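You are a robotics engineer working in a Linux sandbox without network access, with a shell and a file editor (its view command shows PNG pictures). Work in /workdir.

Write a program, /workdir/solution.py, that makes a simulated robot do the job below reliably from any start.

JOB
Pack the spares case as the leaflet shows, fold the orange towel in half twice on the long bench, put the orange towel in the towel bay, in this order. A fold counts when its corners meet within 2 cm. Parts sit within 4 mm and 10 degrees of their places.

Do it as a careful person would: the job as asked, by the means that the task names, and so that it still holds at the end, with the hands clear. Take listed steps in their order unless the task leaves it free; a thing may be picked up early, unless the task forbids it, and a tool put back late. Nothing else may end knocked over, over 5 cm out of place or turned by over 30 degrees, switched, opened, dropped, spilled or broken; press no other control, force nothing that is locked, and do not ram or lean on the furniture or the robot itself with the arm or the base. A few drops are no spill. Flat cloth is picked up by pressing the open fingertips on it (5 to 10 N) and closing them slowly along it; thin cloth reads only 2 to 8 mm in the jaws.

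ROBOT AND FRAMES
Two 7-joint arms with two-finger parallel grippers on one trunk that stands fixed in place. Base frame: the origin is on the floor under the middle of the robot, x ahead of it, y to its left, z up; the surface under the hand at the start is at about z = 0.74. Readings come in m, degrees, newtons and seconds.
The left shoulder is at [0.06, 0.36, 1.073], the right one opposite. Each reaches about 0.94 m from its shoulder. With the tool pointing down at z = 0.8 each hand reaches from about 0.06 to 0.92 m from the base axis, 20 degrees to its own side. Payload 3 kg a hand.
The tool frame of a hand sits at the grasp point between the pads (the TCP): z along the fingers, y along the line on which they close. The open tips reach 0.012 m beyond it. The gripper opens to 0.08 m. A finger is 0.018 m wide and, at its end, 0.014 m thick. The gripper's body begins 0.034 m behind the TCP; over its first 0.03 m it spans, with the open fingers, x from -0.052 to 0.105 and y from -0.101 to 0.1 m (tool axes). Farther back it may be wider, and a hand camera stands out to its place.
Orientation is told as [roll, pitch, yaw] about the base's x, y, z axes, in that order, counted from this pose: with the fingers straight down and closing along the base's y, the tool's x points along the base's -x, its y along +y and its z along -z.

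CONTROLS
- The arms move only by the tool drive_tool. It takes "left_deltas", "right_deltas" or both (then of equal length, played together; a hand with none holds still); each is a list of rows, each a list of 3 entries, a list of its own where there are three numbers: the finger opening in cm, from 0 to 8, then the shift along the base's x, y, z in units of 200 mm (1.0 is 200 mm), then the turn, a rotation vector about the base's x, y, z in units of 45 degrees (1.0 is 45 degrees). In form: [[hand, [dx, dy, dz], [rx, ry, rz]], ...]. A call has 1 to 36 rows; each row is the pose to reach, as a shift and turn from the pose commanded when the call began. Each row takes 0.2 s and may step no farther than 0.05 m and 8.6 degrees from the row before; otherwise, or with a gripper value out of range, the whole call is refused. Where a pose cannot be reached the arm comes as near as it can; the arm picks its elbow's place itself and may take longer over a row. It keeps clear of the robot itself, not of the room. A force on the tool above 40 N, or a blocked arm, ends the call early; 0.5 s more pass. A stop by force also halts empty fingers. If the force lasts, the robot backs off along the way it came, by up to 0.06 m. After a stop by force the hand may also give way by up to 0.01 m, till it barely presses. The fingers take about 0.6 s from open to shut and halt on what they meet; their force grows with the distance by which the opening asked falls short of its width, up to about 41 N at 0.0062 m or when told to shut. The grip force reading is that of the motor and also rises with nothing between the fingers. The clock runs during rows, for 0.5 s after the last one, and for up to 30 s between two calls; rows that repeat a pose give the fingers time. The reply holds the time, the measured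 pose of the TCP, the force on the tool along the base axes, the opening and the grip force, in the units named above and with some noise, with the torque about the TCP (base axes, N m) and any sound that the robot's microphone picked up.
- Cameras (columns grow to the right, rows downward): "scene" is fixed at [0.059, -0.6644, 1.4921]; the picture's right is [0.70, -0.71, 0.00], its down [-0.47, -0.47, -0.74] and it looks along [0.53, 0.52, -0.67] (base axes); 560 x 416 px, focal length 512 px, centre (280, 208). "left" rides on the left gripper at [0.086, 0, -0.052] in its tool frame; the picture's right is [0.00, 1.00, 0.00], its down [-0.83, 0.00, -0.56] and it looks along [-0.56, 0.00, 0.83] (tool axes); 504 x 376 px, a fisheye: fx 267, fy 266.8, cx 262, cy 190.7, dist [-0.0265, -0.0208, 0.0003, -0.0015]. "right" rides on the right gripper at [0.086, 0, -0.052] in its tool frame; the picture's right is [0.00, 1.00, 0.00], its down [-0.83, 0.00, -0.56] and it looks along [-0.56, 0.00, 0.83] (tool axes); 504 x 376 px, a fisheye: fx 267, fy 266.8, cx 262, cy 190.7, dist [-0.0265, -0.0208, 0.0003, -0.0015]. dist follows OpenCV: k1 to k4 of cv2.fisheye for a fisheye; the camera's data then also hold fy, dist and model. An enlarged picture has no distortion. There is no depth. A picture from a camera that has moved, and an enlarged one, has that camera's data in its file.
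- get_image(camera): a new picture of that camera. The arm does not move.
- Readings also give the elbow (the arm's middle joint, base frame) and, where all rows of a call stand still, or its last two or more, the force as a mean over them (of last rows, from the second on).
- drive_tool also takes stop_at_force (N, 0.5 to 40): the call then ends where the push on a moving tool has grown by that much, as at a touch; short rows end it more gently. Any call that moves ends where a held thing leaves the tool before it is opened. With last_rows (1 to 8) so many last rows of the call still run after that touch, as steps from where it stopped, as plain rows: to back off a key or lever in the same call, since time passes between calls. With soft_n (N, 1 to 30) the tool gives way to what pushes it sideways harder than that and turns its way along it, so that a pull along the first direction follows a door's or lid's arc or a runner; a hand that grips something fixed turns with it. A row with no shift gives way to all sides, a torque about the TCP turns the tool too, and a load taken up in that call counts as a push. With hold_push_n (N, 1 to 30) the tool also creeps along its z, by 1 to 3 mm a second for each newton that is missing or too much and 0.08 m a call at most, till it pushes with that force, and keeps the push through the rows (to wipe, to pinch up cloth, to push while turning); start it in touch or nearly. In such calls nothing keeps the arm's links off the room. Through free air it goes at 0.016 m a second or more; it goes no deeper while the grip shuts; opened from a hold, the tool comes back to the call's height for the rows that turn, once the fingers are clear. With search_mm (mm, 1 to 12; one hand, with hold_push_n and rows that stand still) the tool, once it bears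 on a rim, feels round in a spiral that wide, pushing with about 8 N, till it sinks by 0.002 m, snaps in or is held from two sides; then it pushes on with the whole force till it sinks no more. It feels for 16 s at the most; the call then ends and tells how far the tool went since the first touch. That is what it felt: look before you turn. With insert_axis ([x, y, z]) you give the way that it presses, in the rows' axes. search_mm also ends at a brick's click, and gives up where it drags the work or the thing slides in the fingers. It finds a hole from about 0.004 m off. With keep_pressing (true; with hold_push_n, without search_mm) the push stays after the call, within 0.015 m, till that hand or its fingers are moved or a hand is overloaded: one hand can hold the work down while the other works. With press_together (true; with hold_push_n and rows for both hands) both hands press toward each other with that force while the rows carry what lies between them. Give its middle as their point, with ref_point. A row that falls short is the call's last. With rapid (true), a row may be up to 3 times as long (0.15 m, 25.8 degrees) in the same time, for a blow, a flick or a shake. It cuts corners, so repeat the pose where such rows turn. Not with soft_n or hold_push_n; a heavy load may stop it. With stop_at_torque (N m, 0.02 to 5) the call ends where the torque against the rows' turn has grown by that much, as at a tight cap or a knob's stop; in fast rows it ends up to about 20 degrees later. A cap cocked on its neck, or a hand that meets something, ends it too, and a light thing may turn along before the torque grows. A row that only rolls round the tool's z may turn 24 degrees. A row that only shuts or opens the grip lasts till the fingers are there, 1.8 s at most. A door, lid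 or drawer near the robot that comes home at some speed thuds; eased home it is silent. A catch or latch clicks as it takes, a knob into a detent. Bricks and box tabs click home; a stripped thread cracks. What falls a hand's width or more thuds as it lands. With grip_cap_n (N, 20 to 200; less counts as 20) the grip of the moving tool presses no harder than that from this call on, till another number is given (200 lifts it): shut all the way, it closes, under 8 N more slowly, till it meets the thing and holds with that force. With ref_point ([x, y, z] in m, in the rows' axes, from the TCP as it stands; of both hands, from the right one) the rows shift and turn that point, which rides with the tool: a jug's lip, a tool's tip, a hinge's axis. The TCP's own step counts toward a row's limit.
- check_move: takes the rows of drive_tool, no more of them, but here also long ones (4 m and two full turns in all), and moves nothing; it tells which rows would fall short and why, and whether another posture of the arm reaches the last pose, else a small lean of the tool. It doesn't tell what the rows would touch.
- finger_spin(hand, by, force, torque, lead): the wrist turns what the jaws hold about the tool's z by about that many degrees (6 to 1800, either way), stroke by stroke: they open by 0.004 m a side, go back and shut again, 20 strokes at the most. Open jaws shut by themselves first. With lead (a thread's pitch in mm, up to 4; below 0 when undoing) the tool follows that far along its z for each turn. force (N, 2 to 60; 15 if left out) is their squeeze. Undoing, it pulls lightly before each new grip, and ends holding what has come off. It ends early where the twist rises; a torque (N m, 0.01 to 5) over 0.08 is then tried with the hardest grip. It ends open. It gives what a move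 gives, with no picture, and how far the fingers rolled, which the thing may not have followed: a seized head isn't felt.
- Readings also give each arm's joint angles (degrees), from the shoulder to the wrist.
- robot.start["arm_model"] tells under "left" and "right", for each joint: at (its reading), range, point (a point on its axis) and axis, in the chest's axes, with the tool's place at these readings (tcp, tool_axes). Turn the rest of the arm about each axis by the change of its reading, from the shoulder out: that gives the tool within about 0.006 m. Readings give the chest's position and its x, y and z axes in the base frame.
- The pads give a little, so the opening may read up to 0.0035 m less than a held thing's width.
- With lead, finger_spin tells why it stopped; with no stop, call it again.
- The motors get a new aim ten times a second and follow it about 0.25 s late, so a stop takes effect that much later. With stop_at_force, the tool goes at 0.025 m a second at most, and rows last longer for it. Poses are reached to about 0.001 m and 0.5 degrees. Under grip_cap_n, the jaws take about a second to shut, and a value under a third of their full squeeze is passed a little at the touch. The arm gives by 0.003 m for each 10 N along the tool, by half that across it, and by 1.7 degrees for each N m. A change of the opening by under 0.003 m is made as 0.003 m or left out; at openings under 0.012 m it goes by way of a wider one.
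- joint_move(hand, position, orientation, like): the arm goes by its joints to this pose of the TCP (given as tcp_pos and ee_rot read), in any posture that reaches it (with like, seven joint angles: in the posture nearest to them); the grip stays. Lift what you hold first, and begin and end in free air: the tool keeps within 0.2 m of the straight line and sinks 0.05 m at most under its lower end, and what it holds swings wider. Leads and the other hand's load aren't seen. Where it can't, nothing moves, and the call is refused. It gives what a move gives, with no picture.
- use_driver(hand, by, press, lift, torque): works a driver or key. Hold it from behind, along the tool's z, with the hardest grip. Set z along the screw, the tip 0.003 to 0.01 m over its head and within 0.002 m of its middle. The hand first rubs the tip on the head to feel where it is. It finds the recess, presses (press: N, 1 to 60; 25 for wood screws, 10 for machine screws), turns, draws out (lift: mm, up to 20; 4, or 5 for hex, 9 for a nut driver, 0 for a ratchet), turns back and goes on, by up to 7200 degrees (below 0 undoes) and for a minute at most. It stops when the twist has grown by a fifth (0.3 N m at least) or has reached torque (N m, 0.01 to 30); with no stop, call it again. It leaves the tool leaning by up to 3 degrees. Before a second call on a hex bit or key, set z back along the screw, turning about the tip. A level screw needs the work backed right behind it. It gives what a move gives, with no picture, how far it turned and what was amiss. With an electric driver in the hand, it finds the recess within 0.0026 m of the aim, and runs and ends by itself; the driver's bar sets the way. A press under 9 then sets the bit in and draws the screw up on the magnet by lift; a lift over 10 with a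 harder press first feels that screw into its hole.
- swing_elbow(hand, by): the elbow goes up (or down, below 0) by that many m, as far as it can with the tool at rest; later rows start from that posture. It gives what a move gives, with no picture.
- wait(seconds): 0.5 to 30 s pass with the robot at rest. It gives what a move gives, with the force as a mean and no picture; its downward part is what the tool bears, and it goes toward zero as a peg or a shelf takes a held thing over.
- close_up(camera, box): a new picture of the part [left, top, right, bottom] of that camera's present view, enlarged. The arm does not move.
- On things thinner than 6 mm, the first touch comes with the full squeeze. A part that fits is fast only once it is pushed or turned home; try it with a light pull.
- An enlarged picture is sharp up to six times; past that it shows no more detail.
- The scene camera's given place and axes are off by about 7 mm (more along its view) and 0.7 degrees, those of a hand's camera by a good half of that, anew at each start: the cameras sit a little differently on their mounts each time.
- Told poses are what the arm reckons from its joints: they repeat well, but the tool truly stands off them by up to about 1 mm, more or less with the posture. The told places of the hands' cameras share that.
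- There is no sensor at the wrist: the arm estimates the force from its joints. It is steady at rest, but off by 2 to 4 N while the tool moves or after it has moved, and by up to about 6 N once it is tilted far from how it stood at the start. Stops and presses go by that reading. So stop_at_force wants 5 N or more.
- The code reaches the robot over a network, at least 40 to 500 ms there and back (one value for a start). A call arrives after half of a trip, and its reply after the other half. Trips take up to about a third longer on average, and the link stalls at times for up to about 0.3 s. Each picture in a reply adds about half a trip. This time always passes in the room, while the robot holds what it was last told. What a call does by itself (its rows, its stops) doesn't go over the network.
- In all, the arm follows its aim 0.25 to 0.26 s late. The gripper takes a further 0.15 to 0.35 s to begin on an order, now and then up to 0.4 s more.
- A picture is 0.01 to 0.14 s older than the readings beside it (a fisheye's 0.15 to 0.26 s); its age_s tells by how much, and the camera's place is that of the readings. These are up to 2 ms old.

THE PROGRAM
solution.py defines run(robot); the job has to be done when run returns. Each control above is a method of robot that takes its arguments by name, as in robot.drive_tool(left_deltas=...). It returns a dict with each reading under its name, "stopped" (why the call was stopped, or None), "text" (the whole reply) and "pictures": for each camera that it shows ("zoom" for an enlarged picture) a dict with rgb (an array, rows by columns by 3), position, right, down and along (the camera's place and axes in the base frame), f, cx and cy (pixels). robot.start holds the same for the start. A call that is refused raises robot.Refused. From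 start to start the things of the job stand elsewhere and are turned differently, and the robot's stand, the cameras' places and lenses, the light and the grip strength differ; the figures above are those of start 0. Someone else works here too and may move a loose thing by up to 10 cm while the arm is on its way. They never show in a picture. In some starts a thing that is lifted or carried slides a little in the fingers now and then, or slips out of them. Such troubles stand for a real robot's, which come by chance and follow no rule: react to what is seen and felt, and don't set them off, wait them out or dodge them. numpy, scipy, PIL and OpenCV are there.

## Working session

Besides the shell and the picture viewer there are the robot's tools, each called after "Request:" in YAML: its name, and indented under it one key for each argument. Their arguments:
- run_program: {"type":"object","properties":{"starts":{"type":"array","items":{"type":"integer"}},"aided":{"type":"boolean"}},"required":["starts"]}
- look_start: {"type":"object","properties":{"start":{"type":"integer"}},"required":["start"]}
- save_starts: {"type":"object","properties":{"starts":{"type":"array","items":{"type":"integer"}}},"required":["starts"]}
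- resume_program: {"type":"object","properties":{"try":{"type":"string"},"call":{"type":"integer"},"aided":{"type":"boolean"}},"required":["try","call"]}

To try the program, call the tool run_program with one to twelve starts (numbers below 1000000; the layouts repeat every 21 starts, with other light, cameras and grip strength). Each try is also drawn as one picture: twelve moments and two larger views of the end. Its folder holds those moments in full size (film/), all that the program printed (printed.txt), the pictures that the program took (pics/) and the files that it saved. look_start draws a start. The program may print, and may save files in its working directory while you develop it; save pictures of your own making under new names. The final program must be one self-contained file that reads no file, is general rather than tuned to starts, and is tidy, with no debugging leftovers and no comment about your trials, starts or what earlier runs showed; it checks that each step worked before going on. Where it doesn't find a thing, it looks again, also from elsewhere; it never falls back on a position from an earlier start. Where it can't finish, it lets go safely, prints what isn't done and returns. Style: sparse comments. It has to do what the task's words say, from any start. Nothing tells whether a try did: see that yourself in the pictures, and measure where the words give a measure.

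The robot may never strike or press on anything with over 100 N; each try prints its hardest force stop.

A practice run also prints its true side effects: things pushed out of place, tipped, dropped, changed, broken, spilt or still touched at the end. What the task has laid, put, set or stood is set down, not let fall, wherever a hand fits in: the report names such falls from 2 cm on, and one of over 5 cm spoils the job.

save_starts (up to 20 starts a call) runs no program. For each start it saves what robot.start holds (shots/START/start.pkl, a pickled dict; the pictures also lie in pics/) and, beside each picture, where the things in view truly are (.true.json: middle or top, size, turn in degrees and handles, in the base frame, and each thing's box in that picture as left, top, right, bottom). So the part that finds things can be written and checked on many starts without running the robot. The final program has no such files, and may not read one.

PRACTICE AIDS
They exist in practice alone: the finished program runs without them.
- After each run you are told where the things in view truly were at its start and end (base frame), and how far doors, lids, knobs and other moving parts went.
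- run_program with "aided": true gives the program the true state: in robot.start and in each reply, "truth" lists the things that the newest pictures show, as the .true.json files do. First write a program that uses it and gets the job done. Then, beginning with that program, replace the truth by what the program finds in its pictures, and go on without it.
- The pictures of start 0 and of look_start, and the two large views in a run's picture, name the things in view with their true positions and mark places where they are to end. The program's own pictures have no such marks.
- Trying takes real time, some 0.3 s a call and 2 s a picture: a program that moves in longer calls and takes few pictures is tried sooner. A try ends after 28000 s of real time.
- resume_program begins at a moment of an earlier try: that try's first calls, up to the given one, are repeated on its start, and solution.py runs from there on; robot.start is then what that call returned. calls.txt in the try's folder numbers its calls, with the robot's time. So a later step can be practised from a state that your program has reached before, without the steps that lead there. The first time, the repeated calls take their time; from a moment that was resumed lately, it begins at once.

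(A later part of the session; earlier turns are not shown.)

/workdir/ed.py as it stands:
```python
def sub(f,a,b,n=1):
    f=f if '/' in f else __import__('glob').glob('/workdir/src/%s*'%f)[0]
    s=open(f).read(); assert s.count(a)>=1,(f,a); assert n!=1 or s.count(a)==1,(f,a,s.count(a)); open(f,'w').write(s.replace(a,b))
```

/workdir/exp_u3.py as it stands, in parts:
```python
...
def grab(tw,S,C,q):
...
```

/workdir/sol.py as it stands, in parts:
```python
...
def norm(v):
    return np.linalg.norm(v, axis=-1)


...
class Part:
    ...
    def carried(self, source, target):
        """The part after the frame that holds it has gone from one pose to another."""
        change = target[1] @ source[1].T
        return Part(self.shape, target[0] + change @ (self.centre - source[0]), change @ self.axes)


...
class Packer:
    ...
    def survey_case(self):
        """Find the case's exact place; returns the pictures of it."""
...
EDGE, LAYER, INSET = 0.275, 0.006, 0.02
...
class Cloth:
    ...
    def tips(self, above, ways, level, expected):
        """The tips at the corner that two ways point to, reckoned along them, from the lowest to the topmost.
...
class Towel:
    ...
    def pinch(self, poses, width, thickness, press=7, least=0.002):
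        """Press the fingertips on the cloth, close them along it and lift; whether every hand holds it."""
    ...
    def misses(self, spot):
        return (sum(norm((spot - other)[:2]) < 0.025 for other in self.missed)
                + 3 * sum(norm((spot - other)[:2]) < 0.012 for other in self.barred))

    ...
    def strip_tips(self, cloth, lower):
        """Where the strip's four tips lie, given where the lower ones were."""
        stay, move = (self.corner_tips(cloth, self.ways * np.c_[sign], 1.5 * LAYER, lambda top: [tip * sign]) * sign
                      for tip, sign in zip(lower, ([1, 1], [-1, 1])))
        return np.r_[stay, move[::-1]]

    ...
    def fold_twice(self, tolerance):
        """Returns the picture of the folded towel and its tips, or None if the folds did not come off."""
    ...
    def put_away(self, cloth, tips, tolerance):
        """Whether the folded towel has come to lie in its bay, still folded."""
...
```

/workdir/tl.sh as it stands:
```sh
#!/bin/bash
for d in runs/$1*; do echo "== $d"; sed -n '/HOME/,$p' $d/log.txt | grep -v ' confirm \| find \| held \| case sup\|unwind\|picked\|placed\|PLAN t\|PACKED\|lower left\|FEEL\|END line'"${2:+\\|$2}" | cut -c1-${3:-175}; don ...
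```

```bash
cd /workdir; cat src/55_packing.py; cat tmp/p3.py; cat packlog.py; cat exp_full.py; cat build.py
```

```text
# ---------------------------------------------------------------- packing the case

class Packer:
    """Takes the parts to their pockets, by way of the bench where one move will not do."""

    def __init__(self, rig, site):
        self.rig, self.site = rig, site
        self.packed, self.set_down, self.shunned, self.doubted = set(), set(), [], []
        self.last_seen, self.case_known, self.rechecked = {}, False, set()

    # Keeping track of the parts and the case

    def note(self, shape, part):
        site = self.site
        self.packed.discard(shape)
        if not part:
            self.last_seen[shape] = site.parts.pop(shape).centre if shape in site.parts else self.last_seen.get(shape)
            return
        site.parts[shape] = part
        if shape in self.set_down and site.seated(part):
            self.packed.add(shape)

    def update(self, views, middle, reach):
        """Check the known parts against some pictures, and seek the others in them."""
        for view in views:
            weigh(view, self.site)
        for a, b in itertools.combinations(self.doubted, 2):
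            if a.shape is b.shape and norm(a.centre - b.centre) < 0.015:
                explain(a, views)
        for shape in sorted(SHAPES, key=lambda shape: (shape not in self.packed, MATERIALS.index(shape.key))):
            part = self.site.parts.get(shape)
            if part and shape not in self.packed and sum(view.sees(view.project(part.skin())).all() for view in views) > 1:
                part = confirm(part, self.site, views)
                self.note(shape, part)
            if not part:
                part = find_part(shape, self.site, views, middle, reach)
                self.note(shape, part)
            if part:
                explain(part, views, shape in self.packed)

    def survey(self):
        rig, site = self.rig, self.site
        middle = at(site.board.centre, BENCH + 0.02) + 0.04 * site.bench.axes[:, 0]
        views = circle(rig, "left", middle, 0.4, [middle + k * 0.11 * site.board.axes[:, 1] for k in (-1, 1)], 0.2)
        site.board, _ = snap_slab(site.board, views, rectangle(BOARD_HALF, BOARD_TOP), [0.008, 0.004, 0.002, 0.0015],
                                  mount=rig.mount["left"])
        self.update(views, site.board.centre, 0.36)

    def survey_case(self):
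        """Find the case's exact place; returns the pictures of it."""
        rig, site = self.rig, self.site
        for attempt in range(3):
            if attempt:
                rig.park(*SIDE)
                self.move_case(look_round(rig, lambda mosaic: find_case(mosaic, site.bench)))
            middle = at(site.case.world(FOAM_MIDDLE), FOAM)
            views = circle(rig, "right", middle, 0.3, [middle], 0.13)
            mount = rig.mount["right"].copy()
            case, support = fit_case(site.case, [masked(view, site.parts.values()) for view in views], self.unpacked(), 0.03,
                                     None if self.packed else mount)
            if support > 0.35:
                rig.mount["right"], self.case_known = mount, True
                self.move_case(case)
                return views
        raise Trouble("the case is not in sight")

    def unpacked(self):
        return [shape for shape in SHAPES if shape not in self.packed]

    def move_case(self, case):
        old, self.site.case = self.site.case, case
        for shape, part in self.site.parts.items():
            if old.distance(part.centre) < 0:
                self.site.parts[shape] = part.carried((old.centre, old.axes), (case.centre, case.axes))

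    def search(self, shape):
        """Look where a part was last seen, then farther and farther from there."""
        site = self.site
        last = self.last_seen.get(shape)
        last = at(site.board.centre if last is None else last, BENCH + 0.02)
        places = [at(site.bench.world([x, y, 0]), BENCH + 0.02) for x in np.arange(-0.82, 0.2, 0.25) for y in (-0.29, -0.05)]
        for place in [last] + sorted(places, key=lambda place: norm(place - last)):
            hand = "left" if place[1] > 0 else "right"
            if norm((place - SHOULDER[hand])[:2]) < 0.9:
                self.update(circle(self.rig, hand, place, 0.33, [place], 0.17), place, 0.24)
            if shape in site.parts:
                return
        self.doubted.clear()
        raise Trouble(f"the {shape.name} is not in sight")

    def glance(self, hand, part):
        """Look closely at a part and note where it is now."""
        shape = part.shape
        view = self.rig.look(hand, part.centre, shape.height / 2 + 0.025)
        weigh(view, self.site)
        view = masked(view, self.site.parts.values(), part)
        found = confirm(part, self.site, [view]) or find_part(shape, self.site, [view], part.centre, 0.05)
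        if found:
            found = orient(found, view)
        else:
            self.doubted.append(part)
        self.note(shape, found)
        return found

    def examine(self, part, ways):
        """Glance at a part along the easiest of some ways."""
        eyes = part.centre + 0.24 * unit(ways)
        hand, eye = min(itertools.product(SIDE, eyes), key=lambda option: viewpoint(*option, part.centre, 0)[1])
        self.rig.park(OTHER[hand])
        self.rig.face(hand, eye, part.centre)
        return self.glance(hand, part)

    def inspect(self):
        """Look at all the pockets again, and closely at those in doubt."""
        site, views = self.site, self.survey_case()
        for view in views:
            weigh(view, site)
        for shape in [shape for shape in SHAPES if shape in self.packed]:
            seat = site.seat(shape)
            self.note(shape, confirm(seat, site, [masked(view, site.parts.values(), seat) for view in views]))
            for yaw in (180, 90, 270):
                if shape not in self.packed:
                    self.examine(seat, [UP + 0.4 * bearing(yaw + by) for by in (0, -40, 40)])

    # Moving

    def travel(self, hand, terrain, pose, lift, load=np.zeros((0, 3)), grip=None):
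        """Cross over all that is on the bench, no higher than need be, and stop at least some way above a pose."""
        rig, bench, start, routes = self.rig, self.site.bench, self.rig.pose(hand), []
        points = np.r_[terrain.SKIN + 0.06 * terrain.WAYS, load]
        (middle,), (turned,) = route(hand, start, pose, [0.5])
        for pull in (0, 0.1, 0.2):
            stops = [start, (middle - pull * bench.axes[:, 1], turned), pose]
            p, R = (np.concatenate(stack) for stack in zip(*[route(hand, *leg, np.linspace(0, 1, 20))
                                                            for leg in zip(stops, stops[1:])]))
            height = 0.025 - terrain.headroom(points @ R.transpose(0, 2, 1) + p[:, None] * [1, 1, 0])[:, 1].min()
            routes.append((height + pull * (0.4 if bench.distance(stops[1][0]) < -0.1 else 9), height, stops))
        _, height, (start, middle, end) = min(routes, key=lambda option: option[0])
        hover = max(pose[0][2] + lift, TALLEST - (points @ pose[1][2]).min())
        if start[0][2] < height - 0.01:
            self.rise(hand, height - start[0][2])
            if len(load):
                self.check_grip(hand)
        stops = [(at(middle[0], max(height, (start[0][2] + hover) / 2)), middle[1]), (at(end[0], max(height, hover)), end[1])]
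        stops += [(at(end[0], hover), end[1])] * int(height > hover + 0.02)
        rig.go({hand: stops}, grip=grip, rest=1)

    def lower(self, hand, pose, above=0.0, force=8):
        """Go over a pose, at least some way above it, and gently down; returns how far short the hand was held up."""
        rig, (p, R) = self.rig, pose
        for _ in range(2):
            start = rig.pose(hand)
            top = max(start[0][2] - p[2], above)
            over = at(start[0], p[2] + top), start[1]
            count = int(rows_needed(hand, over, (p + top * UP, R))) + 1
            poses = [over, *zip(*route(hand, over, (p + top * UP, R), np.arange(1, count + 1) / count))]
            heights = np.r_[np.arange(top - 0.005, 0.008, -0.005), np.arange(min(top, 0.008) - 0.002, 0, -0.002), 0]
            poses += [(p + height * UP, R) for height in heights]
            if not rig.drive({hand: [(*stop, rig.asked[hand]) for stop in poses]}, stop_at_force=force):
                return 0.0
            if rig.asked[hand] == 0 and not self.holding(hand):
                break
            above = 0.0
        return rig.pose(hand)[0][2] - p[2]

    def feel_in(self, hand, pose):
        """Feel round the rim of a pocket till the part sinks; returns how far short of its pose the hand stays."""
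        self.check_grip(hand)
        self.rig.set_grip([hand], [0] * 3, hold_push_n=6, search_mm=4, insert_axis=[0, 0, -1])
        return self.rig.pose(hand)[0][2] - pose[0][2]

    def rise(self, hand, by):
        p, R = self.rig.pose(hand)
        self.rig.move(hand, (p + min(by, 0.012) * UP, R), (p + by * UP, R), rest=1)

    def holding(self, hand):
        return self.rig.asked[hand] == 0 and self.rig.opening(hand) > 0.003

    def check_grip(self, hand):
        if not self.holding(hand):
            raise Trouble("the part has slipped out")

    def pick(self, part, terrain, move):
        """Returns the gripped part in the tool's frame, or None if it is not where it was thought to be."""
        rig, hand, shape = self.rig, move.hand, part.shape
        rig.park(OTHER[hand])
        rig.untwist(hand)
        self.travel(hand, terrain, move.pose, 0.06, grip=move.opening)
        found = self.glance(hand, part)
        if not found or shape in self.packed or norm(found.centre - part.centre) > 0.006 or angle(found.axis, part.axis) > 12:
            return None
        change = turn(swing(part.axis, found.axis)) if shape.round else found.axes @ part.axes.T
        move.pose = found.centre + change @ (move.pose[0] - part.centre), change @ move.pose[1]
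        if self.lower(hand, move.pose) > 0.003:
            raise Trouble("something is in the way")
        rig.set_grip([hand], [0, 0])
        if not (0.5 * move.width if shape.soft else move.width - 0.005) < rig.opening(hand) < move.girth + 0.004:
            self.doubted.append(found)
            raise Trouble("the part is not gripped")
        p, R = rig.pose(hand)
        return Part(shape, (found.centre - p) @ R * [1, 0, 1], move.hold.R[0].T)

    def measure(self, move, held):
        """Look at the part in the hand and at the case below it; returns the part in the tool's frame."""
        rig, site, hand, shape = self.rig, self.site, move.hand, held.shape
        self.check_grip(hand)
        pose = rig.pose(hand)
        expected = held.carried(ORIGIN, pose)
        view = masked(rig.look(hand, expected.centre, shape.height / 2 + 0.018), site.parts.values(), expected)
        part = fit_held(expected, view, min((rig.opening(hand) + 0.0012) / move.width, 1) if shape.soft else 1)
        if not move.goals.in_case:
            change = turn(swing(expected.axis, part.axis)) if part and angle(expected.axis, part.axis) > 8 else np.eye(3)
            return expected.carried(pose, (pose[0], change @ pose[1])).carried(pose, ORIGIN)
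        part = part or expected
        view = masked(rig.look(hand, at(site.seat(shape).centre, FOAM), 0.075), [part, *site.parts.values()])
        case, support = snap_slab(site.case, [view], foam_edges(self.unpacked()), [0.003, 0.002, 0.0015], yellowness, firm=True)
        if support > 0.22:
            self.move_case(case)
        elif support < 0.1 or shape not in self.rechecked:
            self.rechecked.add(shape)
            self.case_known = False
            raise Trouble("the case may have moved")
        return part.carried(pose, ORIGIN)

    def aim(self, move, terrain, held):
        """The pose in which to let go of a part, given how it sits in the hand."""
        goals = pocket_goals(self.site, held.shape) if move.goals.in_case else move.goals
        hold = Holds(held.local(np.zeros((1, 3))), held.axes.T[None], move.hold.width, move.hold.girth, 0)
        p, R = (stack[0] for stack in hold.poses(goals.centres, goals.axes))
        cost = goals.costs(move.hand, terrain, hold, lenient=True)[0]
        cost += 0.02 * angle(R[..., 0], move.goal[1][:, 0]) + 10 * norm((p - move.goal[0])[:, :2])
        if cost.min() > move.cost + 2.5:
            raise Trouble("the part has slid too far in the fingers")
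        return p[cost.argmin()], R[cost.argmin()]

    def place(self, held, terrain, move):
        """Carry a gripped part to its goal; returns it as let go."""
        rig, hand, into_case = self.rig, move.hand, move.goals.in_case

        def gap():
            return (FOAM if into_case else BENCH) + 0.006 - held.carried(ORIGIN, move.goal).bottom()

        self.travel(hand, terrain, move.goal, 0.03, held.skin())
        for _ in range(3):
            self.check_grip(hand)
            self.lower(hand, (move.goal[0] + gap() * UP, move.goal[1]))
            held = self.measure(move, held)
            p, R = move.goal = self.aim(move, terrain, held)
            if into_case:
                if self.lower(hand, move.goal, gap() - 0.002, 6) < 0.003 or self.feel_in(hand, move.goal) < 0.003:
                    break
            elif self.lower(hand, (p - 0.003 * UP, R), gap(), 6) < 0.014:
                break
        else:
            self.case_known = not into_case
            raise Trouble("the part does not go down")
        self.check_grip(hand)
        part = held.carried(ORIGIN, rig.pose(hand))
        rig.set_grip([hand], [move.girth + 2 * move.goals.play] * 2)
        self.rise(hand, 0.065)
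        return self.site.seat(part.shape) if into_case else part.moved(np.r_[0, 0, BENCH - part.bottom(), 0, 0, 0])

    def give_up(self, shape, terrain, move):
        """Put a part that is still in the hand back where it came from, and forget where it is."""
        rig, hand = self.rig, move.hand
        if self.holding(hand) and rig.miss(hand, *move.pose) > 0.005:
            try:
                self.travel(hand, terrain, move.pose, 0.03, box_corners([-0.02] * 3, [0.02, 0.02, 0.06]))
            except Trouble:
                move.pose = at(rig.pose(hand)[0], BENCH + TIP), rig.pose(hand)[1]
            if self.holding(hand):
                self.lower(hand, move.pose, force=6)
        self.note(shape, None)
        if rig.asked[hand] == 0:
            self.last_seen[shape] = rig.pose(hand)[0]
            rig.set_grip([hand], [move.opening] * 2)
        self.rise(hand, 0.08)
        self.shunned.append(move.pose)

    def transfer(self, part):
        shape, terrain = part.shape, Terrain(self.site, part.shape)
        move = plan_move(self.site, terrain, part, self.shunned)
        if not move and self.site.seated(part):
            self.set_down.add(shape)
            self.note(shape, part)
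            return
        if not move and part.score > 0.6:
            raise Trouble(f"there is no room to take the {shape.name}")
        if not move:
            self.doubted.append(part)
            self.note(shape, None)
            return
        try:
            held = self.pick(part, terrain, move)
            if held:
                del self.site.parts[shape]
                self.set_down.discard(shape)
                part = self.site.parts[shape] = self.place(held, terrain, move)
                if move.goals.in_case:
                    self.set_down.add(shape)
                    self.glance(move.hand, part)
        except FAULTS:
            self.give_up(shape, terrain, move)

    def pack(self, shape):
        for _ in range(10):
            if not self.case_known:
                self.survey_case()
            if shape not in self.site.parts:
                self.search(shape)
            if shape in self.packed:
                return
            part, seat = self.site.parts[shape], self.site.seat(shape)
            for other in self.site.parts.values():
                if other is not part and norm((other.skin() - seat.centre)[:, :2]).min() < shape.radius:
                    raise Trouble(f"the {other.shape.name} lies over the pocket of the {shape.name}")
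            if shape.key in TWO_FACED and 50 < part.tilt() < 130:
                part = self.examine(part, [UP + end * part.axis for end in (1, -1)])
            if part:
                self.transfer(part)

    def pack_all(self):
        """Go through the leaflet's steps, then again for whatever a last look finds amiss; returns what is left."""
        for attempt in range(3):
            wanted = self.unpacked()
            for shape in wanted:
                try:
                    self.pack(shape)
                except FAULTS as trouble:
                    print(f"Passing over a part for now: {trouble}.")
                    self.rig.park(*SIDE)
            self.inspect()
            if not self.unpacked() or (attempt and self.unpacked() == wanted):
                break
        return self.unpacked()
import sys; sys.path.insert(0,'/workdir')
from dv import *
from sol import *
import time
F=pickle.load(open('tmp/found.pkl','rb')); S=pickle.load(open('tmp/sites.pkl','rb'))
site=S[3][1]; site.parts={sh:Part(sh,*F[3][sh.name]) for sh in SHAPES}
f=open('runs/099_start3/parts.pkl','rb'); L=[]
while True:
    try: L.append(pickle.load(f))
    except EOFError: break
k=[l for l in L if l[1]=='seal pot' and l[0]=='find' and l[2][1]<0][0]; sh=shape_of('seal pot'); part=site.parts[sh]=Part(sh,k[2],k[3]); site.parts[SHAPES[0]]=site.seat(SHAPES[0])
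def show(part):
    t=time.time(); m=plan_move(site,Terrain(site,part.shape),part,[])
    return '%.1fs '%(time.time()-t)+('NONE' if not m else '%s c%.1f z%+.0f w%.0f play%.1f'%(m.hand[0],m.cost,(m.pose[0][2]-part.centre[2])*1000,m.width*1000,(m.opening-m.girth)*500))
print(site.case.local(part.centre),show(part))
rng=np.random.default_rng(0)
for sh in SHAPES:
    keep=site.parts[sh]; out=[]
    for k in range(4):
        ax=spin(rng.uniform(0,360))@lean(90)@spin(0 if sh.round else 90); p=Part(sh,np.zeros(3),ax)
        for _ in range(50):
            xy=site.case.world([rng.uniform(-.09,.09),rng.uniform(-.17,-.01),0]); p=Part(sh,at(xy,FOAM+sh.depth(ax)),ax); loc=site.case.local(p.skin())
            if np.abs(loc[:,0]).max()<.094 and loc[:,1].min()>-.171 and loc[:,1].max()<-.011: break
        site.parts[sh]=p; out.append(show(p))
    site.parts[sh]=keep; print(sh.name,out)
import re
def _tr(shape):
    t=[t for n,t in SPY[0].T.items() if n.endswith(shape.name)]
    return t[0] if t else None
def _d(part):
    if not part: return None
    t=_tr(part.shape); s='%s c%s tilt %.1f'%(part.shape.name,np.round(part.centre,4),part.tilt())
    if hasattr(part,'rest'): s+=' sc %.2f con %.2f m %.2f odds %.2f'%(part.score,part.contour,part.match,part.rest.odds)
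    s+=' sup %.2f'%part.support
    if t: s+=' | err %s ttilt %s'%(np.round((part.centre-t['centre'])*1000,1),t['tilt'])
    return s
def _wrap(owner,name,after,before=None):
    f=getattr(owner,name) if owner else globals()[name]
    def g(*a,**k):
        if before: before(*a,**k)
        try: r=f(*a,**k)
        except Trouble as e:
            log('TROUBLE in',name,':',e); raise
        except Exception as e:
            import traceback; log('EXCEPTION in',name,traceback.format_exc()[-600:]); raise
        if after: after(r,*a,**k)
        return r
    setattr(owner,name,g) if owner else globals().__setitem__(name,g)
PARTS=open('parts.pkl','wb')
def _keep(kind,part,views):
    if part: pickle.dump((kind,part.shape.name,part.centre,part.axes,[v.n for v in views]),PARTS); PARTS.flush()
_wrap(None,'settle',lambda r,p,rest,views,reaches: (log('  confirm',_d(r)),_keep('confirm',r,views)) if len(reaches)==4 else None)
_wrap(None,'find_part',lambda r,sh,site,views,*a: (log('  find',sh.name,_d(r)),_keep('find',r,views)))
_wrap(None,'fit_held',lambda r,p,v,k: log('  held None') if not r else (log('  held',_d(r),'shift(tool)',np.round((r.centre-p.centre)@v.tool[1]*1000,1),'swing %.1f'%angle(r.axis,p.axis),'con %.2f'%contour(r,[v])[0]),_keep('held',r,[v])))
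def _slab(r,slab,*a,**k):
    t=SPY[0].T.get('yellow spares case')
    if slab.half[0]==CASE_HALF[0]: log('  case sup %.2f'%r[1],'shift',np.round((r[0].world(FOAM_MIDDLE)-slab.world(FOAM_MIDDLE))[:2]*1000,1),'%.2f'%(r[0].yaw-slab.yaw),t and np.round((r[0].centre-t['centre'])[:2]*1000,1))
_wrap(None,'snap_slab',_slab)
def _mv(m,site,terrain,part,*a):
    if not m: return log('PLAN none',_d(part))
    log('PLAN t=%.0f'%SPY[0].time,part.shape.name,m.hand,'cost %.2f'%m.cost,'hold',np.round(m.hold.p[0]*1000+[0,0,part.shape.height*500]),'pitch %.0f'%(angle(m.hold.R[0][:,2],-UP)*np.sign(m.hold.R[0][2,0])),'w %.1f'%(m.hold.width[0]*1000),'case' if m.goals.in_case else 'bench',np.round(m.pose[0],3),np.round(m.goal[0],3))
_wrap(None,'plan_move',_mv)
_wrap(Packer,'lower',lambda r,s,h,*a,**k: (r or s.rig.now['stopped']) and log('  lower left %.1f'%(r*1000),s.rig.now[h+'_wrist_force'],(s.rig.now['stopped'] or '')[:70]))
_wrap(Packer,'pick',lambda r,s,p,t,m: log('  picked' if r else '  not picked','%.1f'%(s.rig.opening(m.hand)*1000)))
_wrap(Packer,'place',lambda r,s,*a: log('  placed',_d(r)))
_wrap(Packer,'search',None,lambda s,sh: log('SEARCH',sh.name))
_wrap(Packer,'pack',lambda r,s,sh: log('PACKED' if sh in s.packed else 'FAILED',sh.name,'t=%.0f'%SPY[0].time))
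_wrap(Packer,'feel_in',lambda r,s,h,pose: log('  FEEL left %.1f'%(r*1000),np.round((s.rig.pose(h)[0]-pose[0])*1000,1),s.rig.now[h+'_wrist_force'],s.rig.now['stopped'],[l for l in s.rig.now['text'].split('\n') if not re.match(r'(left|right|time|chest)[_ ]',l)]))
_wrap(Packer,'inspect',lambda r,s: (log('INSPECTED',[x.name for x in s.unpacked()],'t=%.0f'%SPY[0].time),verdict()),lambda s: log('INSPECT'))
_wrap(None,'orient',lambda r,p,v: r is not p and log('  FLIPPED',p.shape.name))
def _tc():
    t=SPY[0].T.get('orange towel')
    if not t: return ''
    C=np.array(t['own_corners']); D=np.sort(norm(C[:,None,:2]-C[:,:2])[np.triu_indices(4,1)])*1000
    return 'TRUE d %s z %s'%(np.round(D).astype(int),np.round((C[:,2]-BENCH)*1000).astype(int))
def _lk(c,s,layers=1):
    q,stray=c.quad(); log('LOOK',layers,'t=%.0f'%SPY[0].time,np.round(c.centre[:2],3),'sides',np.round(norm(q-np.roll(q,1,0))*1000).astype(int),'stray %.0f'%(stray*1000),_tc())
_wrap(Towel,'look',_lk)
for _n in ('spread_by_edge','spread_by_tip','in_bay','put_away'): _wrap(Towel,_n,lambda r,*a,_n=_n: log(' ',_n,r))
_wrap(Towel,'lay_end',lambda r,s,sense,span,w,l,*a: log('  lay to',np.round(r[0]-(l/2-.028)*bearing(r[1]-90*sense),3)[:2],round(r[1]),'sense',sense,'span %.2f'%span))
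_wrap(Towel,'find_home',lambda r,s: log('HOME',r))
_wrap(Towel,'plan_folds',lambda r,s,c,o: sys._getframe(2).f_code.co_name=='spread' and log('  plan cost %.2f'%r[0],'way',round(heading(r[1][1].mean(0)-c.mean(0))),'end',round(heading(r[1][1][0]-r[1][1][1]))))
IDX=[None]
def _C(): return np.array(SPY[0].T['orange towel']['own_corners']) if 'orange towel' in SPY[0].T else None
def _uv(s,d): return np.round(np.asarray(d)@s.ways.T*1000).astype(int).tolist()
def _spr(r,s):
    C=_C()
    if C is not None:
        lo=r[1]; a,a2=norm(C-lo[:,None]).argmin(1); rest=[k for k in range(4) if k not in (a,a2)]; b,b2=sorted(rest,key=lambda k: norm(C[k]-C[a])); IDX[0]=[a,b,b2,a2],C
        log('  FLAT sil-true',np.round((lo-C[[a,a2]])[:,:2]*1000).astype(int).tolist())
_wrap(Towel,'spread',_spr)
def _mm(a): return np.round(np.asarray(a)*1000).astype(int).tolist()
def _st(r,s,c,lo):
    t=''
    if IDX[0] and _C() is not None: k,C0=IDX[0]; T=_C()[k]@s.ways.T; t='TRUE %s A moved %s err %s'%(_mm([T[1]-T[0],T[2]-T[3]]),_mm(T[[0,3]]-C0[k][[0,3]]@s.ways.T),_mm(r-T))
    AIM[0]=s.folded(r); log('  STRIP est',_mm([r[1]-r[0],r[2]-r[3]]),'gap %.1f'%(s.gap(AIM[0])*1000),t)
_wrap(Towel,'strip_tips',_st)
AIM=[None]
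def _tt(r,s,c,tips,fixed,level):
    t=''
    if IDX[0] and _C() is not None: T=_C()[IDX[0][0]]@s.ways.T; t="TRUE %s gap %.1f"%(_mm(T[1:]-T[0]),s.gap(T,0)*1000)+(" A'-aim %s A moved %s"%(_mm(T[3]-tips[3]),_mm(T[0]-tips[0])) if fixed else '')
    log('  STACK est',_mm(r[1:]-r[0]),'gap %.1f %.1f'%(s.gap(r,0)*1000,s.gap(r)*1000),t)
_wrap(Towel,'stack_tips',_tt)
_wrap(Towel,'lift',lambda r,s,poses,*a: log('  lift',r,[(h[0],np.round(poses[h][0][:2],3).tolist(),s.rig.opening(h)) for h in poses]))
_wrap(Towel,'fold_twice',lambda r,s,*a: log('FOLDED' if r else 'FOLD FAILED','t=%.0f'%SPY[0].time))
def verdict():
    T=SPY[0].T; t=T.get('yellow spares case')
    if not t: return
    c=Slab(t['centre'],t['yaw'],CASE_HALF); out=[]
    for sh in SHAPES:
        p=_tr(sh)
        if p: out.append('%s %.1f/%d'%(sh.name.split()[0][:4]+sh.name.split()[-1][:2],norm(c.local(np.array(p['centre']))-at(sh.pocket,FLOOR+sh.height/2))*1000,p['tilt']))
    log('END',*out)
_unw=Rig.unwind
def _unw2(s,h,p,R):
    q=s.now[h+'_joint angles']; t=SPY[0].time; r=_unw(s,h,p,R); log('  unwind',h,r,np.round(q).astype(int),'->',np.round(s.now[h+'_joint angles']).astype(int),'%.1fs'%(SPY[0].time-t)); return r
Rig.unwind=_unw2
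_drv=Rig.drive
def _drv2(s,rows,**o):
    r=_drv(s,rows,**o)
    if r=='out of reach': log('  SHORT',sys._getframe(2).f_code.co_name,re.findall(r'(\w+) hand out of reach.*?\((row.*?degrees)',s.now['text']))
    return r
Rig.drive=_drv2
PHASE=[None]
_to=Towel.turn_over
def _to2(s,nip,arcs):
    C=_C()
    if C is not None and IDX[0]:
        PHASE[0]=s,C; h,(p,R)=list(arcs.items())[0]
        log('  ARC',[h[0] for h in arcs],'camera v %.0f'%(R[0][:,0]@s.ways[1]),'pitch %.0f'%(90-angle(R[0][:,0],UP)),'roll %.0f'%angle(R[0][:,1],R[-1][:,1]))
    try: return _to(s,nip,arcs)
    finally: PHASE[0]=None
Towel.turn_over=_to2
_drv3=Rig.drive
def _drv4(s,rows,**o):
    r=_drv3(s,rows,**o)
    if PHASE[0] and len(rows)==1:
        tw,C0=PHASE[0]; k=IDX[0][0]; D=(_C()-C0)[k]@tw.ways.T; h=list(rows)[0]; T=(_C()[k]-s.pose(h)[0])@tw.ways.T
        f=sys._getframe(2).f_code.co_name
        if s.pose(h)[0][2]<.88: log('    ph',f[:9],'A',_mm(D[0]),'B',_mm(D[1]),"| tcp->B'",_mm(T[2]),"A'",_mm(T[3]),'z',_mm(_C()[k][:,2]-BENCH),'g %.1f'%(s.opening(h)*1000),'tcp z %.0f'%((s.pose(h)[0][2]-BENCH)*1000),(r or '')[:30])
    return r
Rig.drive=_drv4
_run=run
LIMIT=1500
_get=Spy.__getattr__
def _limited(s,name):
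    if s.__dict__.get('time',0)>LIMIT: raise SystemExit('dev limit')
    return _get(s,name)
Spy.__getattr__=_limited
def run(robot):
    robot=spy(robot)
    try: _run(robot)
    finally: verdict(); log('END towel',_tc(),'t',robot.time,'real',time.time()-T0)
import sys,glob
def build(tail=None,out='/workdir/solution.py'):
    s='\n\n'.join(open(f).read().strip('\n')+'\n' for f in sorted(glob.glob('/workdir/src/*.py')))
    open('/workdir/sol.py','w').write(s)
    if tail: s+='\n\n'+open('/workdir/devtail.py').read()+'\n\n'+open('/workdir/packlog.py').read()+'\n\n'+open(tail).read()
    open(out,'w').write(s)
if __name__=='__main__':
    if len(sys.argv)>1 and sys.argv[1]=='lib': build(None,'/dev/null')
    else: build(sys.argv[1] if len(sys.argv)>1 else None)
```

```bash
cd /workdir; cat > tmp/e1.py <<'EOF'
import sys; sys.path.insert(0,'/workdir')
from ed import sub
sub('70',"height=0.044, throw=0.0345)","height=0.044, throw=0.03)")
sub('70',"""    # How the top tip drifts as it falls in the second fold, and how the lowest creeps while the towel is carried.
    DRIFT, CREEP = np.array([0, -0.002]), np.array([0.004, -0.002])
""","""    # How the lower layer slides in the first fold, and how its tip creeps while the towel is carried.
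    SLIDE, CREEP = np.array([0, -0.006]), np.array([0.003, 0])
""")
sub('70',"np.array([strip[3], tips[3] - self.DRIFT]) @ self.ways","np.array([strip[3], tips[3]]) @ self.ways")
sub('70',"strip = self.strip_tips(cloth, lower @ self.ways.T)","strip = self.strip_tips(cloth, lower @ self.ways.T + self.SLIDE)")
sub('70',"""            pose, cost = grabs[int(grabs[0][1] > 1.1)]
""","""            pose, cost = min(grabs, key=lambda grab: 9 * (grab[1] > 1.1) + self.misses(grab[0][0], 0.008))
""")
sub('70',"""    def misses(self, spot):
        return (sum(norm((spot - other)[:2]) < 0.025 for other in self.missed)""","""    def misses(self, spot, reach=0.025):
        return (sum(norm((spot - other)[:2]) < reach for other in self.missed)""")
sub('70',"self.pinch({hand: pose}, 0.08, 5 * LAYER, 10, 0.012)","self.pinch({hand: pose}, 0.08, 5 * LAYER, 10, 0.012 if self.missed[1:] else 0.016)")
sub('90',"""    for attempt in range(12):
        try:
            folded = towel.fold_twice(0.017 + 0.0003 * attempt)
            if folded:
                packer.survey_case()
                if towel.put_away(*folded, 0.02):""","""    for tolerance in np.linspace(0.017, 0.021, 20):
        try:
            folded = towel.fold_twice(tolerance)
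            if folded:
                packer.survey_case()
                if towel.put_away(*folded, tolerance):""")
EOF
python3 tmp/e1.py; python3 build.py lib; ./tl.sh 103_start16 | head -60; cat src/30_site.py; grep -n "leaflet" src/*.py
```

```text
== runs/103_start16
[307] HOME (array([ 0.54 , -0.112,  0.74 ]), np.float64(90.0011196097737))
[313] LOOK 1 t=744 [ 0.528 -0.133] sides [166 190 154 145] stray 29 TRUE d [ 66  76  98 138 173 206] z [ 3 14 37  7]
[313]   spread_by_edge False
[318]   lift True [('l', [0.598, -0.188], 0.0051)]
[318]   lay to [ 0.537 -0.1  ] 90 sense -1 span 0.00
[321]   spread_by_tip None
[328] LOOK 1 t=794 [ 0.501 -0.095] sides [263 237 262 286] stray 104 TRUE d [104 148 204 234 275 276] z [ 3  6  3 13]
[334]   lift True [('l', [0.513, 0.03], 0.0048), ('r', [0.631, -0.175], 0.0042)]
[334]   lay to [ 0.566 -0.1  ] 90 sense 1 span 0.24
[338]   spread_by_edge True
[345] LOOK 1 t=840 [ 0.57 -0.1 ] sides [280 277 280 278] stray 3 TRUE d [275 276 278 279 392 392] z [3 8 3 3]
[345]   plan cost 0.87 way 180 end 90
[345]   FLAT sil-true [[1, 1], [-1, 0]]
[345]   ARC ['l', 'r'] camera v 0 pitch 0 roll 33
[349]   lift True [('l', [0.689, 0.008], 0.0042), ('r', [0.689, -0.208], 0.0037)]
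[360] LOOK 2 t=882 [ 0.504 -0.095] sides [292 138 280 132] stray 7 TRUE d [ 12  14 264 274 278 288] z [14  9  3  3]
[364]   STRIP est [[9, -5], [16, 0]] gap 10.5 TRUE [[10, -6], [14, 0]] A moved [[2, -8], [3, -1]] err [[0, -1], [-1, 0], [2, -1], [0, -1]]
[364]   ARC ['l'] camera v -1 pitch 0 roll 38
[366]     ph approach A [0, 0] B [0, 0] | tcp->B' [-13, 60] A' [-27, 60] z [3, 14, 9, 3] g 60.2 tcp z 30 
[367]     ph turn_over A [-6, 1] B [-7, 2] | tcp->B' [-26, 46] A' [-37, 37] z [3, 14, 26, 7] g 11.5 tcp z 18 
[368]     ph lift A [4, -1] B [4, 0] | tcp->B' [-13, 49] A' [-38, 38] z [3, 14, 58, 26] g 10.9 tcp z 38 
[368]   lift True [('l', [0.495, -0.211], 0.0109)]
[369]     ph turn_over A [5, -1] B [4, 0] | tcp->B' [25, 49] A' [-35, 49] z [3, 13, 52, 46] g 10.2 tcp z 44 
[370]     ph _to2 A [5, -1] B [4, 1] | tcp->B' [22, 55] A' [16, 56] z [3, 10, 25, 29] g 50.2 tcp z 55 
[371]     ph turn_over A [5, -1] B [4, 1] | tcp->B' [23, 55] A' [16, 57] z [3, 11, 19, 24] g 50.2 tcp z 124 
[379] LOOK 4 t=932 [ 0.506 -0.022] sides [142 143 132 135] stray 4 TRUE d [ 5  6  6  7 10 13] z [11 19 24  3]
[381]   STACK est [[13, -6], [9, 0], [2, 0]] gap 14.6 14.6 TRUE [[9, -4], [3, -5], [-4, -3]] gap 13.0 A'-aim [-1, 0] A moved [5, 0]
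[381] FOLDED t=935
[393]   lift True [('r', [0.481, -0.033], 0.015)]
[404] LOOK 4 t=994 [ 0.429 -0.513] sides [148 141 129 158] stray 14 TRUE d [10 16 18 22 26 38] z [16 24 27  8]
[404]   in_bay True
[406]   STACK est [[35, -8], [16, 7], [-2, 2]] gap 37.8 37.8 TRUE [[-20, 16], [-21, 6], [-37, 10]] gap 38.3
[406]   spread_by_edge False
[410]   lift True [('r', [0.463, -0.509], 0.0088)]
[410]   lay to [ 0.537 -0.115] 90 sense -1 span 0.00
[414]   spread_by_tip None
[414]   put_away False
[420] LOOK 1 t=1032 [ 0.464 -0.138] sides [147 164 103 211] stray 20 TRUE d [ 17  37  49 109 122 158] z [11 22 38  3]
[420]   spread_by_edge False
[425]   lift True [('l', [0.55, -0.13], 0.0042)]
[425]   lay to [ 0.537 -0.1  ] 90 sense -1 span 0.00
[428]   spread_by_tip None
[435] LOOK 1 t=1079 [ 0.52  -0.131] sides [ 63 298 211 298] stray 86 TRUE d [ 85  91 162 212 230 311] z [15  6 15  3]
[435]   spread_by_edge False
[440] END towel TRUE d [ 82  90 155 214 233 313] z [14  6 15  3] t 1101.1 real 1270.0433382987976 rss 320716 started 03:43
# ---------------------------------------------------------------- the bench and what stands on it

BENCH_HALF, BOARD_HALF, CASE_HALF, LEAFLET_HALF = (0.95, 0.399), (0.08, 0.155), (0.098, 0.176), (0.21, 0.095)
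BOARD_TOP, FLOOR, FOAM, RIM = BENCH + 0.008, BENCH + 0.005, BENCH + 0.017, BENCH + 0.03
BAY, FOAM_MIDDLE, FOAM_HALF = np.array([0, 0.082, FLOOR]), np.array([0, -0.091, 0]), np.array([0.094, 0.08])


class Slab:
    """A rectangle on the bench; its own frame keeps the base frame's heights."""

    def __init__(self, centre, yaw, half):
        self.centre, self.yaw, self.half = at(centre, 0), yaw, np.array(half)
        self.axes = spin(yaw)

    def world(self, points):
        return np.asarray(points) @ self.axes.T + self.centre

    def local(self, points):
        return (points - self.centre) @ self.axes

    def distance(self, points):
        d = np.abs(self.local(points)[..., :2]) - self.half
        return norm(np.maximum(d, 0)) + np.minimum(d.max(-1), 0)

    def corners(self, z):
        return self.world(box_corners([*-self.half, z], [*self.half, z]))

    def border(self, z, spacing=0.008):
        return self.world(rounded_box(*self.half, 0.002, spacing)[0] + z * UP)


class Site:
    """Where things are. The case's y points to its towel bay, the bench's and the leaflet's away from the robot."""

    def __init__(self, bench, board, case, leaflet, wood):
        self.bench, self.board, self.case, self.leaflet, self.wood = bench, board, case, leaflet, wood
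        self.parts = {}
        self.towel = np.zeros((0, 3))

    def seat(self, shape):
        """A shape in its pocket."""
        return Part(shape, self.case.world(at(shape.pocket, FLOOR + shape.height / 2)), self.case.axes)

    def seated(self, part):
        seat = self.seat(part.shape)
        askew = 0 if part.shape.round else 90 - abs(90 - angle(part.axes[:, 0], seat.axes[:, 0]))
        return norm(part.centre - seat.centre) < 0.005 and max(part.tilt(), askew) < 7

    def leaflet_face(self):
        return self.leaflet.world([[x, -0.095 + 0.134 * t, BENCH + 0.265 * t]
                                   for x in np.linspace(-0.21, 0.21, 22) for t in np.linspace(0, 1, 16)])

    def leaflet_hull(self):
        return self.leaflet.world([[x, y, z] for x in (-0.225, 0.225)
                                   for y, z in ((-0.105, BENCH), (0.11, BENCH), (0.04, BENCH + 0.28))])

    def obstacles(self):
        divider = [[x, -0.009, RIM] for x in np.arange(-0.09, 0.1, 0.008)]
        points = [self.case.border(RIM), self.case.border(RIM - 0.012), self.case.world(divider)]
        points += [Slab(self.board.centre, self.board.yaw, self.board.half - inset).border(BOARD_TOP) for inset in (0, 0.02)]
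        if self.leaflet:
            points.append(self.leaflet_face())
        return np.concatenate(points + [part.skin() for part in self.parts.values()])

    def room(self, points):
        """The distance to the nearest thing that stands on the bench, or to its edge."""
        slabs = [slab.distance(points) for slab in (self.board, self.case, self.leaflet) if slab]
        return np.min(slabs + [-self.bench.distance(points)], axis=0)

    def spots(self, spacing=0.015):
        """A grid of free points on the bench in front of the robot."""
        grid = np.array([[x, y, BENCH] for x in np.arange(0.3, 0.85, spacing) for y in np.arange(-0.4, 0.3, spacing)])
        return grid[self.room(grid) > 0.03]
src/20_shapes.py:117:# The leaflet's steps 2 to 4, with each part's pocket in the case's frame (x, y, half width; mm).
src/30_site.py:33:    """Where things are. The case's y points to its towel bay, the bench's and the leaflet's away from the robot."""
src/30_site.py:35:    def __init__(self, bench, board, case, leaflet, wood):
src/30_site.py:36:        self.bench, self.board, self.case, self.leaflet, self.wood = bench, board, case, leaflet, wood
src/30_site.py:49:    def leaflet_face(self):
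src/30_site.py:50:        return self.leaflet.world([[x, -0.095 + 0.134 * t, BENCH + 0.265 * t]
src/30_site.py:53:    def leaflet_hull(self):
src/30_site.py:54:        return self.leaflet.world([[x, y, z] for x in (-0.225, 0.225)
src/30_site.py:61:        if self.leaflet:
src/30_site.py:62:            points.append(self.leaflet_face())
src/30_site.py:67:        slabs = [slab.distance(points) for slab in (self.board, self.case, self.leaflet) if slab]
src/35_survey.py:143:    """The bench, the board, the case, the leaflet and the towel, as far as wide pictures tell."""
src/35_survey.py:160:    leaflet, score = mosaic.best_place(LEAFLET_HALF, bench.yaw + np.arange(-45, 46, 3), lambda p, d: [
src/35_survey.py:162:    site = Site(bench, board, case, leaflet if score > 0.4 else None, mosaic.wood)
src/40_finding.py:11:    leaflet = view.cover(*[site.leaflet_hull()] if site.leaflet else [])
src/40_finding.py:12:    bare = bench & ~(case | leaflet | view.hidden)
src/40_finding.py:36:    view.evidence = np.pad(np.float32(evidence * ~(leaflet | view.hidden)[..., None])[1:-1, 1:-1], ((1, 1), (1, 1), (0, 0)))
src/50_planning.py:37:        if site.leaflet:
src/50_planning.py:38:            pieces += [site.leaflet.world(box_corners([-0.225, -0.11 + 0.134 * t, 0], [0.225, 0.11, BENCH + 0.03 + 0.265 * t]))
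src/55_packing.py:323:        """Go through the leaflet's steps, then again for whatever a last look finds amiss; returns what is left."""
```

```bash
cd /workdir; grep -v "^  *\(find\|confirm\|case\)" runs/103_start16/log.txt | head -70 | cut -c1-200; ls runs/103_start16 runs/103_start16/film | head -40; cat shots/16/pics/*scene.true.json | python3 -c "
import json,sys
d=json.load(sys.stdin)
for t in (d if isinstance(d,list) else d.get('things',d)):
    if 'leaf' in str(t)[:200] or 'bench' in str(t)[:100]: print(t)
"
```

```text
[26]   find line spool line spool c[0.4536 0.2135 0.7614] tilt 0.4 sc 1.23 con 0.89 m 0.88 odds 0.00 sup 0.83 | err [ 0.6 -0.5  0.4] ttilt 0
[26]   find seal pot seal pot c[0.4138 0.1313 0.7683] tilt 0.3 sc 1.00 con 0.76 m 0.61 odds 0.00 sup 0.76 | err [-0.2 -0.7  0.3] ttilt 0
[26]   find grease pot grease pot c[0.5356 0.0516 0.7611] tilt 18.4 sc 1.01 con 0.75 m 0.80 odds -0.06 sup 0.82 | err [-0.4 -0.4  0.1] ttilt 16
[26]   find mouthpiece mouthpiece c[0.4687 0.1257 0.7661] tilt 0.0 sc 1.14 con 0.71 m 1.09 odds 0.00 sup 0.49 | err [ 0.7 -1.3 -0.9] ttilt 0
[26]   find marker beacon marker beacon c[0.6376 0.2183 0.752 ] tilt 92.0 sc 1.01 con 0.74 m 0.80 odds -0.05 sup 0.81 | err [ 0.6 -1.7  1. ] ttilt 90
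[26]   find defog bottle defog bottle c[0.306  0.2066 0.7832] tilt 0.3 sc 1.00 con 0.80 m 0.50 odds 0.00 sup 0.88 | err [-0.  -0.4  1.2] ttilt 0
[26]   find valve insert valve insert c[0.2714 0.123  0.752 ] tilt 85.2 sc 0.80 con 0.59 m 0.66 odds -0.05 sup 0.75 | err [-0.6  0.   1. ] ttilt 90
[26]   find torch battery torch battery c[0.5886 0.1452 0.7815] tilt 0.1 sc 1.16 con 0.88 m 0.72 odds 0.00 sup 0.95 | err [-0.4 -0.8  1.5] ttilt 0
[26]   find valve stopper valve stopper c[0.2657 0.0292 0.7548] tilt 89.2 sc 0.78 con 0.64 m 0.46 odds -0.05 sup 0.75 | err [-1.3  0.2 -0.2] ttilt 90
[26]   find inflator nipple inflator nipple c[0.5513 0.1959 0.7699] tilt 0.1 sc 0.51 con 0.47 m 0.09 odds 0.00 sup 0.59 | err [ 0.3 -1.1  0.9] ttilt 0
[33]   case sup 0.60 shift [-0.1 -0.4] -0.47 [ 0.9 -0.7]
[33] PLAN t=56 line spool right cost 0.53 hold [ 0.  0. 32.] pitch 0 w 41.0 case [0.454 0.214 0.78 ] [ 0.552 -0.448  0.785]
[35]   confirm line spool c[0.4529 0.2135 0.7614] tilt 0.5 sc 1.18 con 0.80 m 0.98 odds 0.00 sup 0.98 | err [-0.1 -0.5  0.4] ttilt 0
[37]   picked 40.0
[41]   held line spool c[ 0.5522 -0.4485  0.7772] tilt 0.3 sup 0.00 | err [-0.8 -1.5  1.2] ttilt 0 shift(tool) [ 0.5 -0.1 -0.9] swing 0.4 con 0.83
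[42]   case sup 0.27 shift [-0.4 -0.6] 0.05 [ 0.5 -1.3]
[45]   placed line spool c[ 0.5518 -0.4485  0.758 ] tilt 0.0 sup 0.00 | err [-1.2 -1.5  0. ] ttilt 0
[46]   confirm line spool c[ 0.5523 -0.4476  0.7585] tilt 0.3 sc 1.01 con 0.79 m 0.71 odds -0.05 sup 0.94 | err [-0.7 -0.6  0.5] ttilt 0
[46] PACKED line spool t=85
[46] PLAN t=85 seal pot right cost 0.00 hold [ 0.  0. 38.] pitch 0 w 30.8 case [0.414 0.131 0.786] [ 0.552 -0.509  0.783]
[48]   confirm seal pot c[0.4134 0.1315 0.768 ] tilt 0.2 sc 0.96 con 0.68 m 0.71 odds 0.00 sup 0.03 | err [-0.6 -0.5  0. ] ttilt 0
[50] TROUBLE in pick : the part is not gripped
[52] SEARCH seal pot
[59]   find seal pot seal pot c[0.4209 0.1816 0.7684] tilt 0.3 sc 1.02 con 0.76 m 0.64 odds 0.00 sup 0.79 | err [-0.1 -0.4  0.4] ttilt 0
[59]   confirm grease pot c[0.5352 0.0516 0.7613] tilt 18.1 sc 1.04 con 0.77 m 0.83 odds -0.06 sup 0.89 | err [-0.8 -0.4  0.3] ttilt 16
[59]   confirm mouthpiece c[0.4681 0.126  0.7675] tilt 0.1 sc 1.15 con 0.70 m 1.12 odds 0.00 sup 0.50 | err [ 0.1 -1.   0.5] ttilt 0
[59]   confirm defog bottle c[0.3057 0.2067 0.7832] tilt 0.2 sc 1.01 con 0.81 m 0.52 odds 0.00 sup 0.92 | err [-0.3 -0.3  1.2] ttilt 0
[59]   confirm valve insert c[0.2713 0.123  0.7518] tilt 86.6 sc 0.87 con 0.66 m 0.67 odds -0.05 sup 0.84 | err [-0.7  0.   0.8] ttilt 90
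[59]   confirm torch battery c[0.5881 0.1452 0.7819] tilt 0.2 sc 1.14 con 0.86 m 0.73 odds 0.00 sup 0.93 | err [-0.9 -0.8  1.9] ttilt 0
[59]   confirm inflator nipple c[0.551  0.1962 0.7697] tilt 0.3 sc 0.55 con 0.48 m 0.18 odds 0.00 sup 0.61 | err [-0.  -0.8  0.7] ttilt 0
[59] PLAN t=115 seal pot right cost 0.00 hold [ 0.  0. 38.] pitch 0 w 30.8 case [0.421 0.182 0.786] [ 0.552 -0.509  0.783]
[62]   confirm seal pot c[0.421  0.1821 0.7677] tilt 0.3 sc 0.94 con 0.67 m 0.71 odds 0.00 sup 0.75 | err [ 0.   0.1 -0.3] ttilt 0
[64]   picked 30.1
[68]   held seal pot c[ 0.5514 -0.5088  0.7836] tilt 0.2 sup 0.00 | err [0.4 0.2 0.6] ttilt 0 shift(tool) [ 0.4 -0.  -0.8] swing 0.1 con 0.74
[69]   case sup 0.46 shift [-0.9  0.5] 0.05 [-0.4 -0.9]
[71]   lower left 0.9 [-0.3, -1.5, 0.8] stopped in row 3 (right hand): the force on the tool changed by as muc
[73]   placed seal pot c[ 0.5506 -0.5081  0.765 ] tilt 0.0 sup 0.00 | err [-0.4 -0.1  0. ] ttilt 0
[74]   confirm seal pot c[ 0.5505 -0.508   0.765 ] tilt 0.1 sc 0.88 con 0.70 m 0.57 odds -0.05 sup 0.29 | err [-0.5  0.  -0. ] ttilt 0
[74] PACKED seal pot t=149
[74] PLAN t=149 grease pot right cost 0.45 hold [ 0.  0. 32.] pitch 0 w 38.8 case [0.535 0.047 0.777] [ 0.55  -0.57   0.785]
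[76]   confirm grease pot c[0.537  0.0524 0.7607] tilt 15.1 sc 1.04 con 0.75 m 0.89 odds -0.06 sup 0.90 | err [ 1.   0.4 -0.3] ttilt 16
[78]   picked 37.9
[82]   held grease pot c[ 0.5501 -0.5693  0.777 ] tilt 0.2 sup 0.00 | err [0.1 0.7 1. ] ttilt 1 shift(tool) [0.1 0.4 1.7] swing 0.3 con 0.78
[83]   case sup 0.29 shift [-0.1 -0. ] -0.04 [-0.4 -0.9]
[86]   placed grease pot c[ 0.5503 -0.5701  0.761 ] tilt 0.0 sup 0.00 | err [-0.7 -1.1  0. ] ttilt 0
[87]   confirm grease pot c[ 0.5511 -0.5687  0.7609] tilt 0.1 sc 0.93 con 0.69 m 0.74 odds -0.05 sup 0.74 | err [ 0.1  0.3 -0.1] ttilt 0
[87] PACKED grease pot t=176
[87] PLAN t=176 mouthpiece right cost 0.02 hold [ 0.  0. 30.] pitch 0 w 23.0 case [0.468 0.126 0.778] [ 0.606 -0.566  0.775]
[89]   confirm mouthpiece c[0.4677 0.1261 0.7684] tilt 0.1 sc 0.96 con 0.57 m 1.00 odds 0.00 sup 0.75 | err [-0.3 -0.9  1.4] ttilt 0
[91]   picked 14.1
[95]   held mouthpiece c[ 0.6066 -0.5669  0.7818] tilt 0.4 sup 0.00 | err [-0.4 -0.9 -0.2] ttilt 1 shift(tool) [0.  0.2 0.7] swing 0.1 con 0.22
[96]   case sup 0.48 shift [ 1.2 -0.4] 0.01 [ 1.8 -1.3]
[99]   placed mouthpiece c[ 0.6075 -0.5667  0.7645] tilt 0.0 sup 0.00 | err [-0.5 -1.7  0.5] ttilt 0
[100]   confirm mouthpiece c[ 0.608  -0.5665  0.7658] tilt 0.1 sc 0.99 con 0.67 m 0.94 odds -0.05 sup 1.00 | err [ 0.  -1.5  1.8] ttilt 0
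[100] PACKED mouthpiece t=204
[100] PLAN t=204 marker beacon left cost 0.30 hold [ 6.  0. 42.] pitch 70 w 22.9 bench [0.649 0.219 0.758] [ 0.395 -0.024  0.782]
[103]   confirm marker beacon c[0.6364 0.2186 0.7515] tilt 88.7 sc 0.96 con 0.71 m 0.74 odds -0.05 sup 0.85 | err [-0.6 -1.4  0.5] ttilt 90
[105]   picked 21.0
[109]   held marker beacon c[ 0.401  -0.0205  0.778 ] tilt 0.3 sup 0.00 | err [-0.  -1.5  1. ] ttilt 1 shift(tool) [ 1.2  0.4 -0.9] swing 0.5 con 0.54
[111]   lower left 2.9 [-0.2, 0.9, 0.4] stopped in row 4 (left hand): the force on the tool changed by as much
[113]   placed marker beacon c[ 0.3997 -0.0205  0.7712] tilt 0.4 sup 0.00 | err [-0.3 -0.5  0.2] ttilt 0
[113] PLAN t=238 marker beacon right cost 0.00 hold [ 0.  0. 40.] pitch 0 w 22.9 case [ 0.4  -0.02  0.78] [ 0.608 -0.447  0.785]
[115]   unwind left True [ 41 -57 -67 137 -51  80   2] -> [-40 -18   2 142   0  57 -39] 3.3s
[117]   confirm marker beacon c[ 0.4    -0.0207  0.7713] tilt 0.3 sc 0.89 con 0.73 m 0.42 odds 0.00 sup 0.86 | err [ 0.  -0.7  0.3] ttilt 0
[119]   picked 21.1
[123]   held marker beacon c[ 0.6081 -0.4459  0.7949] tilt 0.3 sup 0.00 | err [0.1 0.1 0.9] ttilt 0 shift(tool) [-0.   0.1 -1.1] swing 0.2 con 0.65
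[124]   case sup 0.51 shift [-0.4  1. ] -0.01 [ 1.3 -0.3]
[127]   placed marker beacon c[ 0.6076 -0.4457  0.7761] tilt 0.0 sup 0.00 | err [ 0.6 -0.7  0.1] ttilt 0
[128]   confirm marker beacon c[ 0.6073 -0.4456  0.7764] tilt 0.1 sc 0.85 con 0.66 m 0.59 odds -0.05 sup 0.81 | err [ 0.3 -0.6  0.4] ttilt 0
[128] PACKED marker beacon t=272
runs/103_start16:
calls.txt
drive.txt
film
film.png
log.txt
parts.pkl
pics
printed.txt
solution.py
views.pkl

runs/103_start16/film:
00_0s.png
01_52s.png
02_82s.png
03_130s.png
04_186s.png
05_262s.png
06_332s.png
07_459s.png
08_658s.png
09_866s.png
10_962s.png
11_1101s.png
{'name': 'long bench', 'top': [0.649, -0.69, 0.74], 'size': [1.88, 0.778], 'yaw': -90.0}
{'name': 'spares leaflet', 'centre': [0.878, -0.266, 0.873], 'size': [0.42, 0.193, 0.265], 'yaw': -100.0, 'tilt': 0, 'foot_top_z': [0.74, 1.005], 'box': [63, 44, 209, 230]}
```

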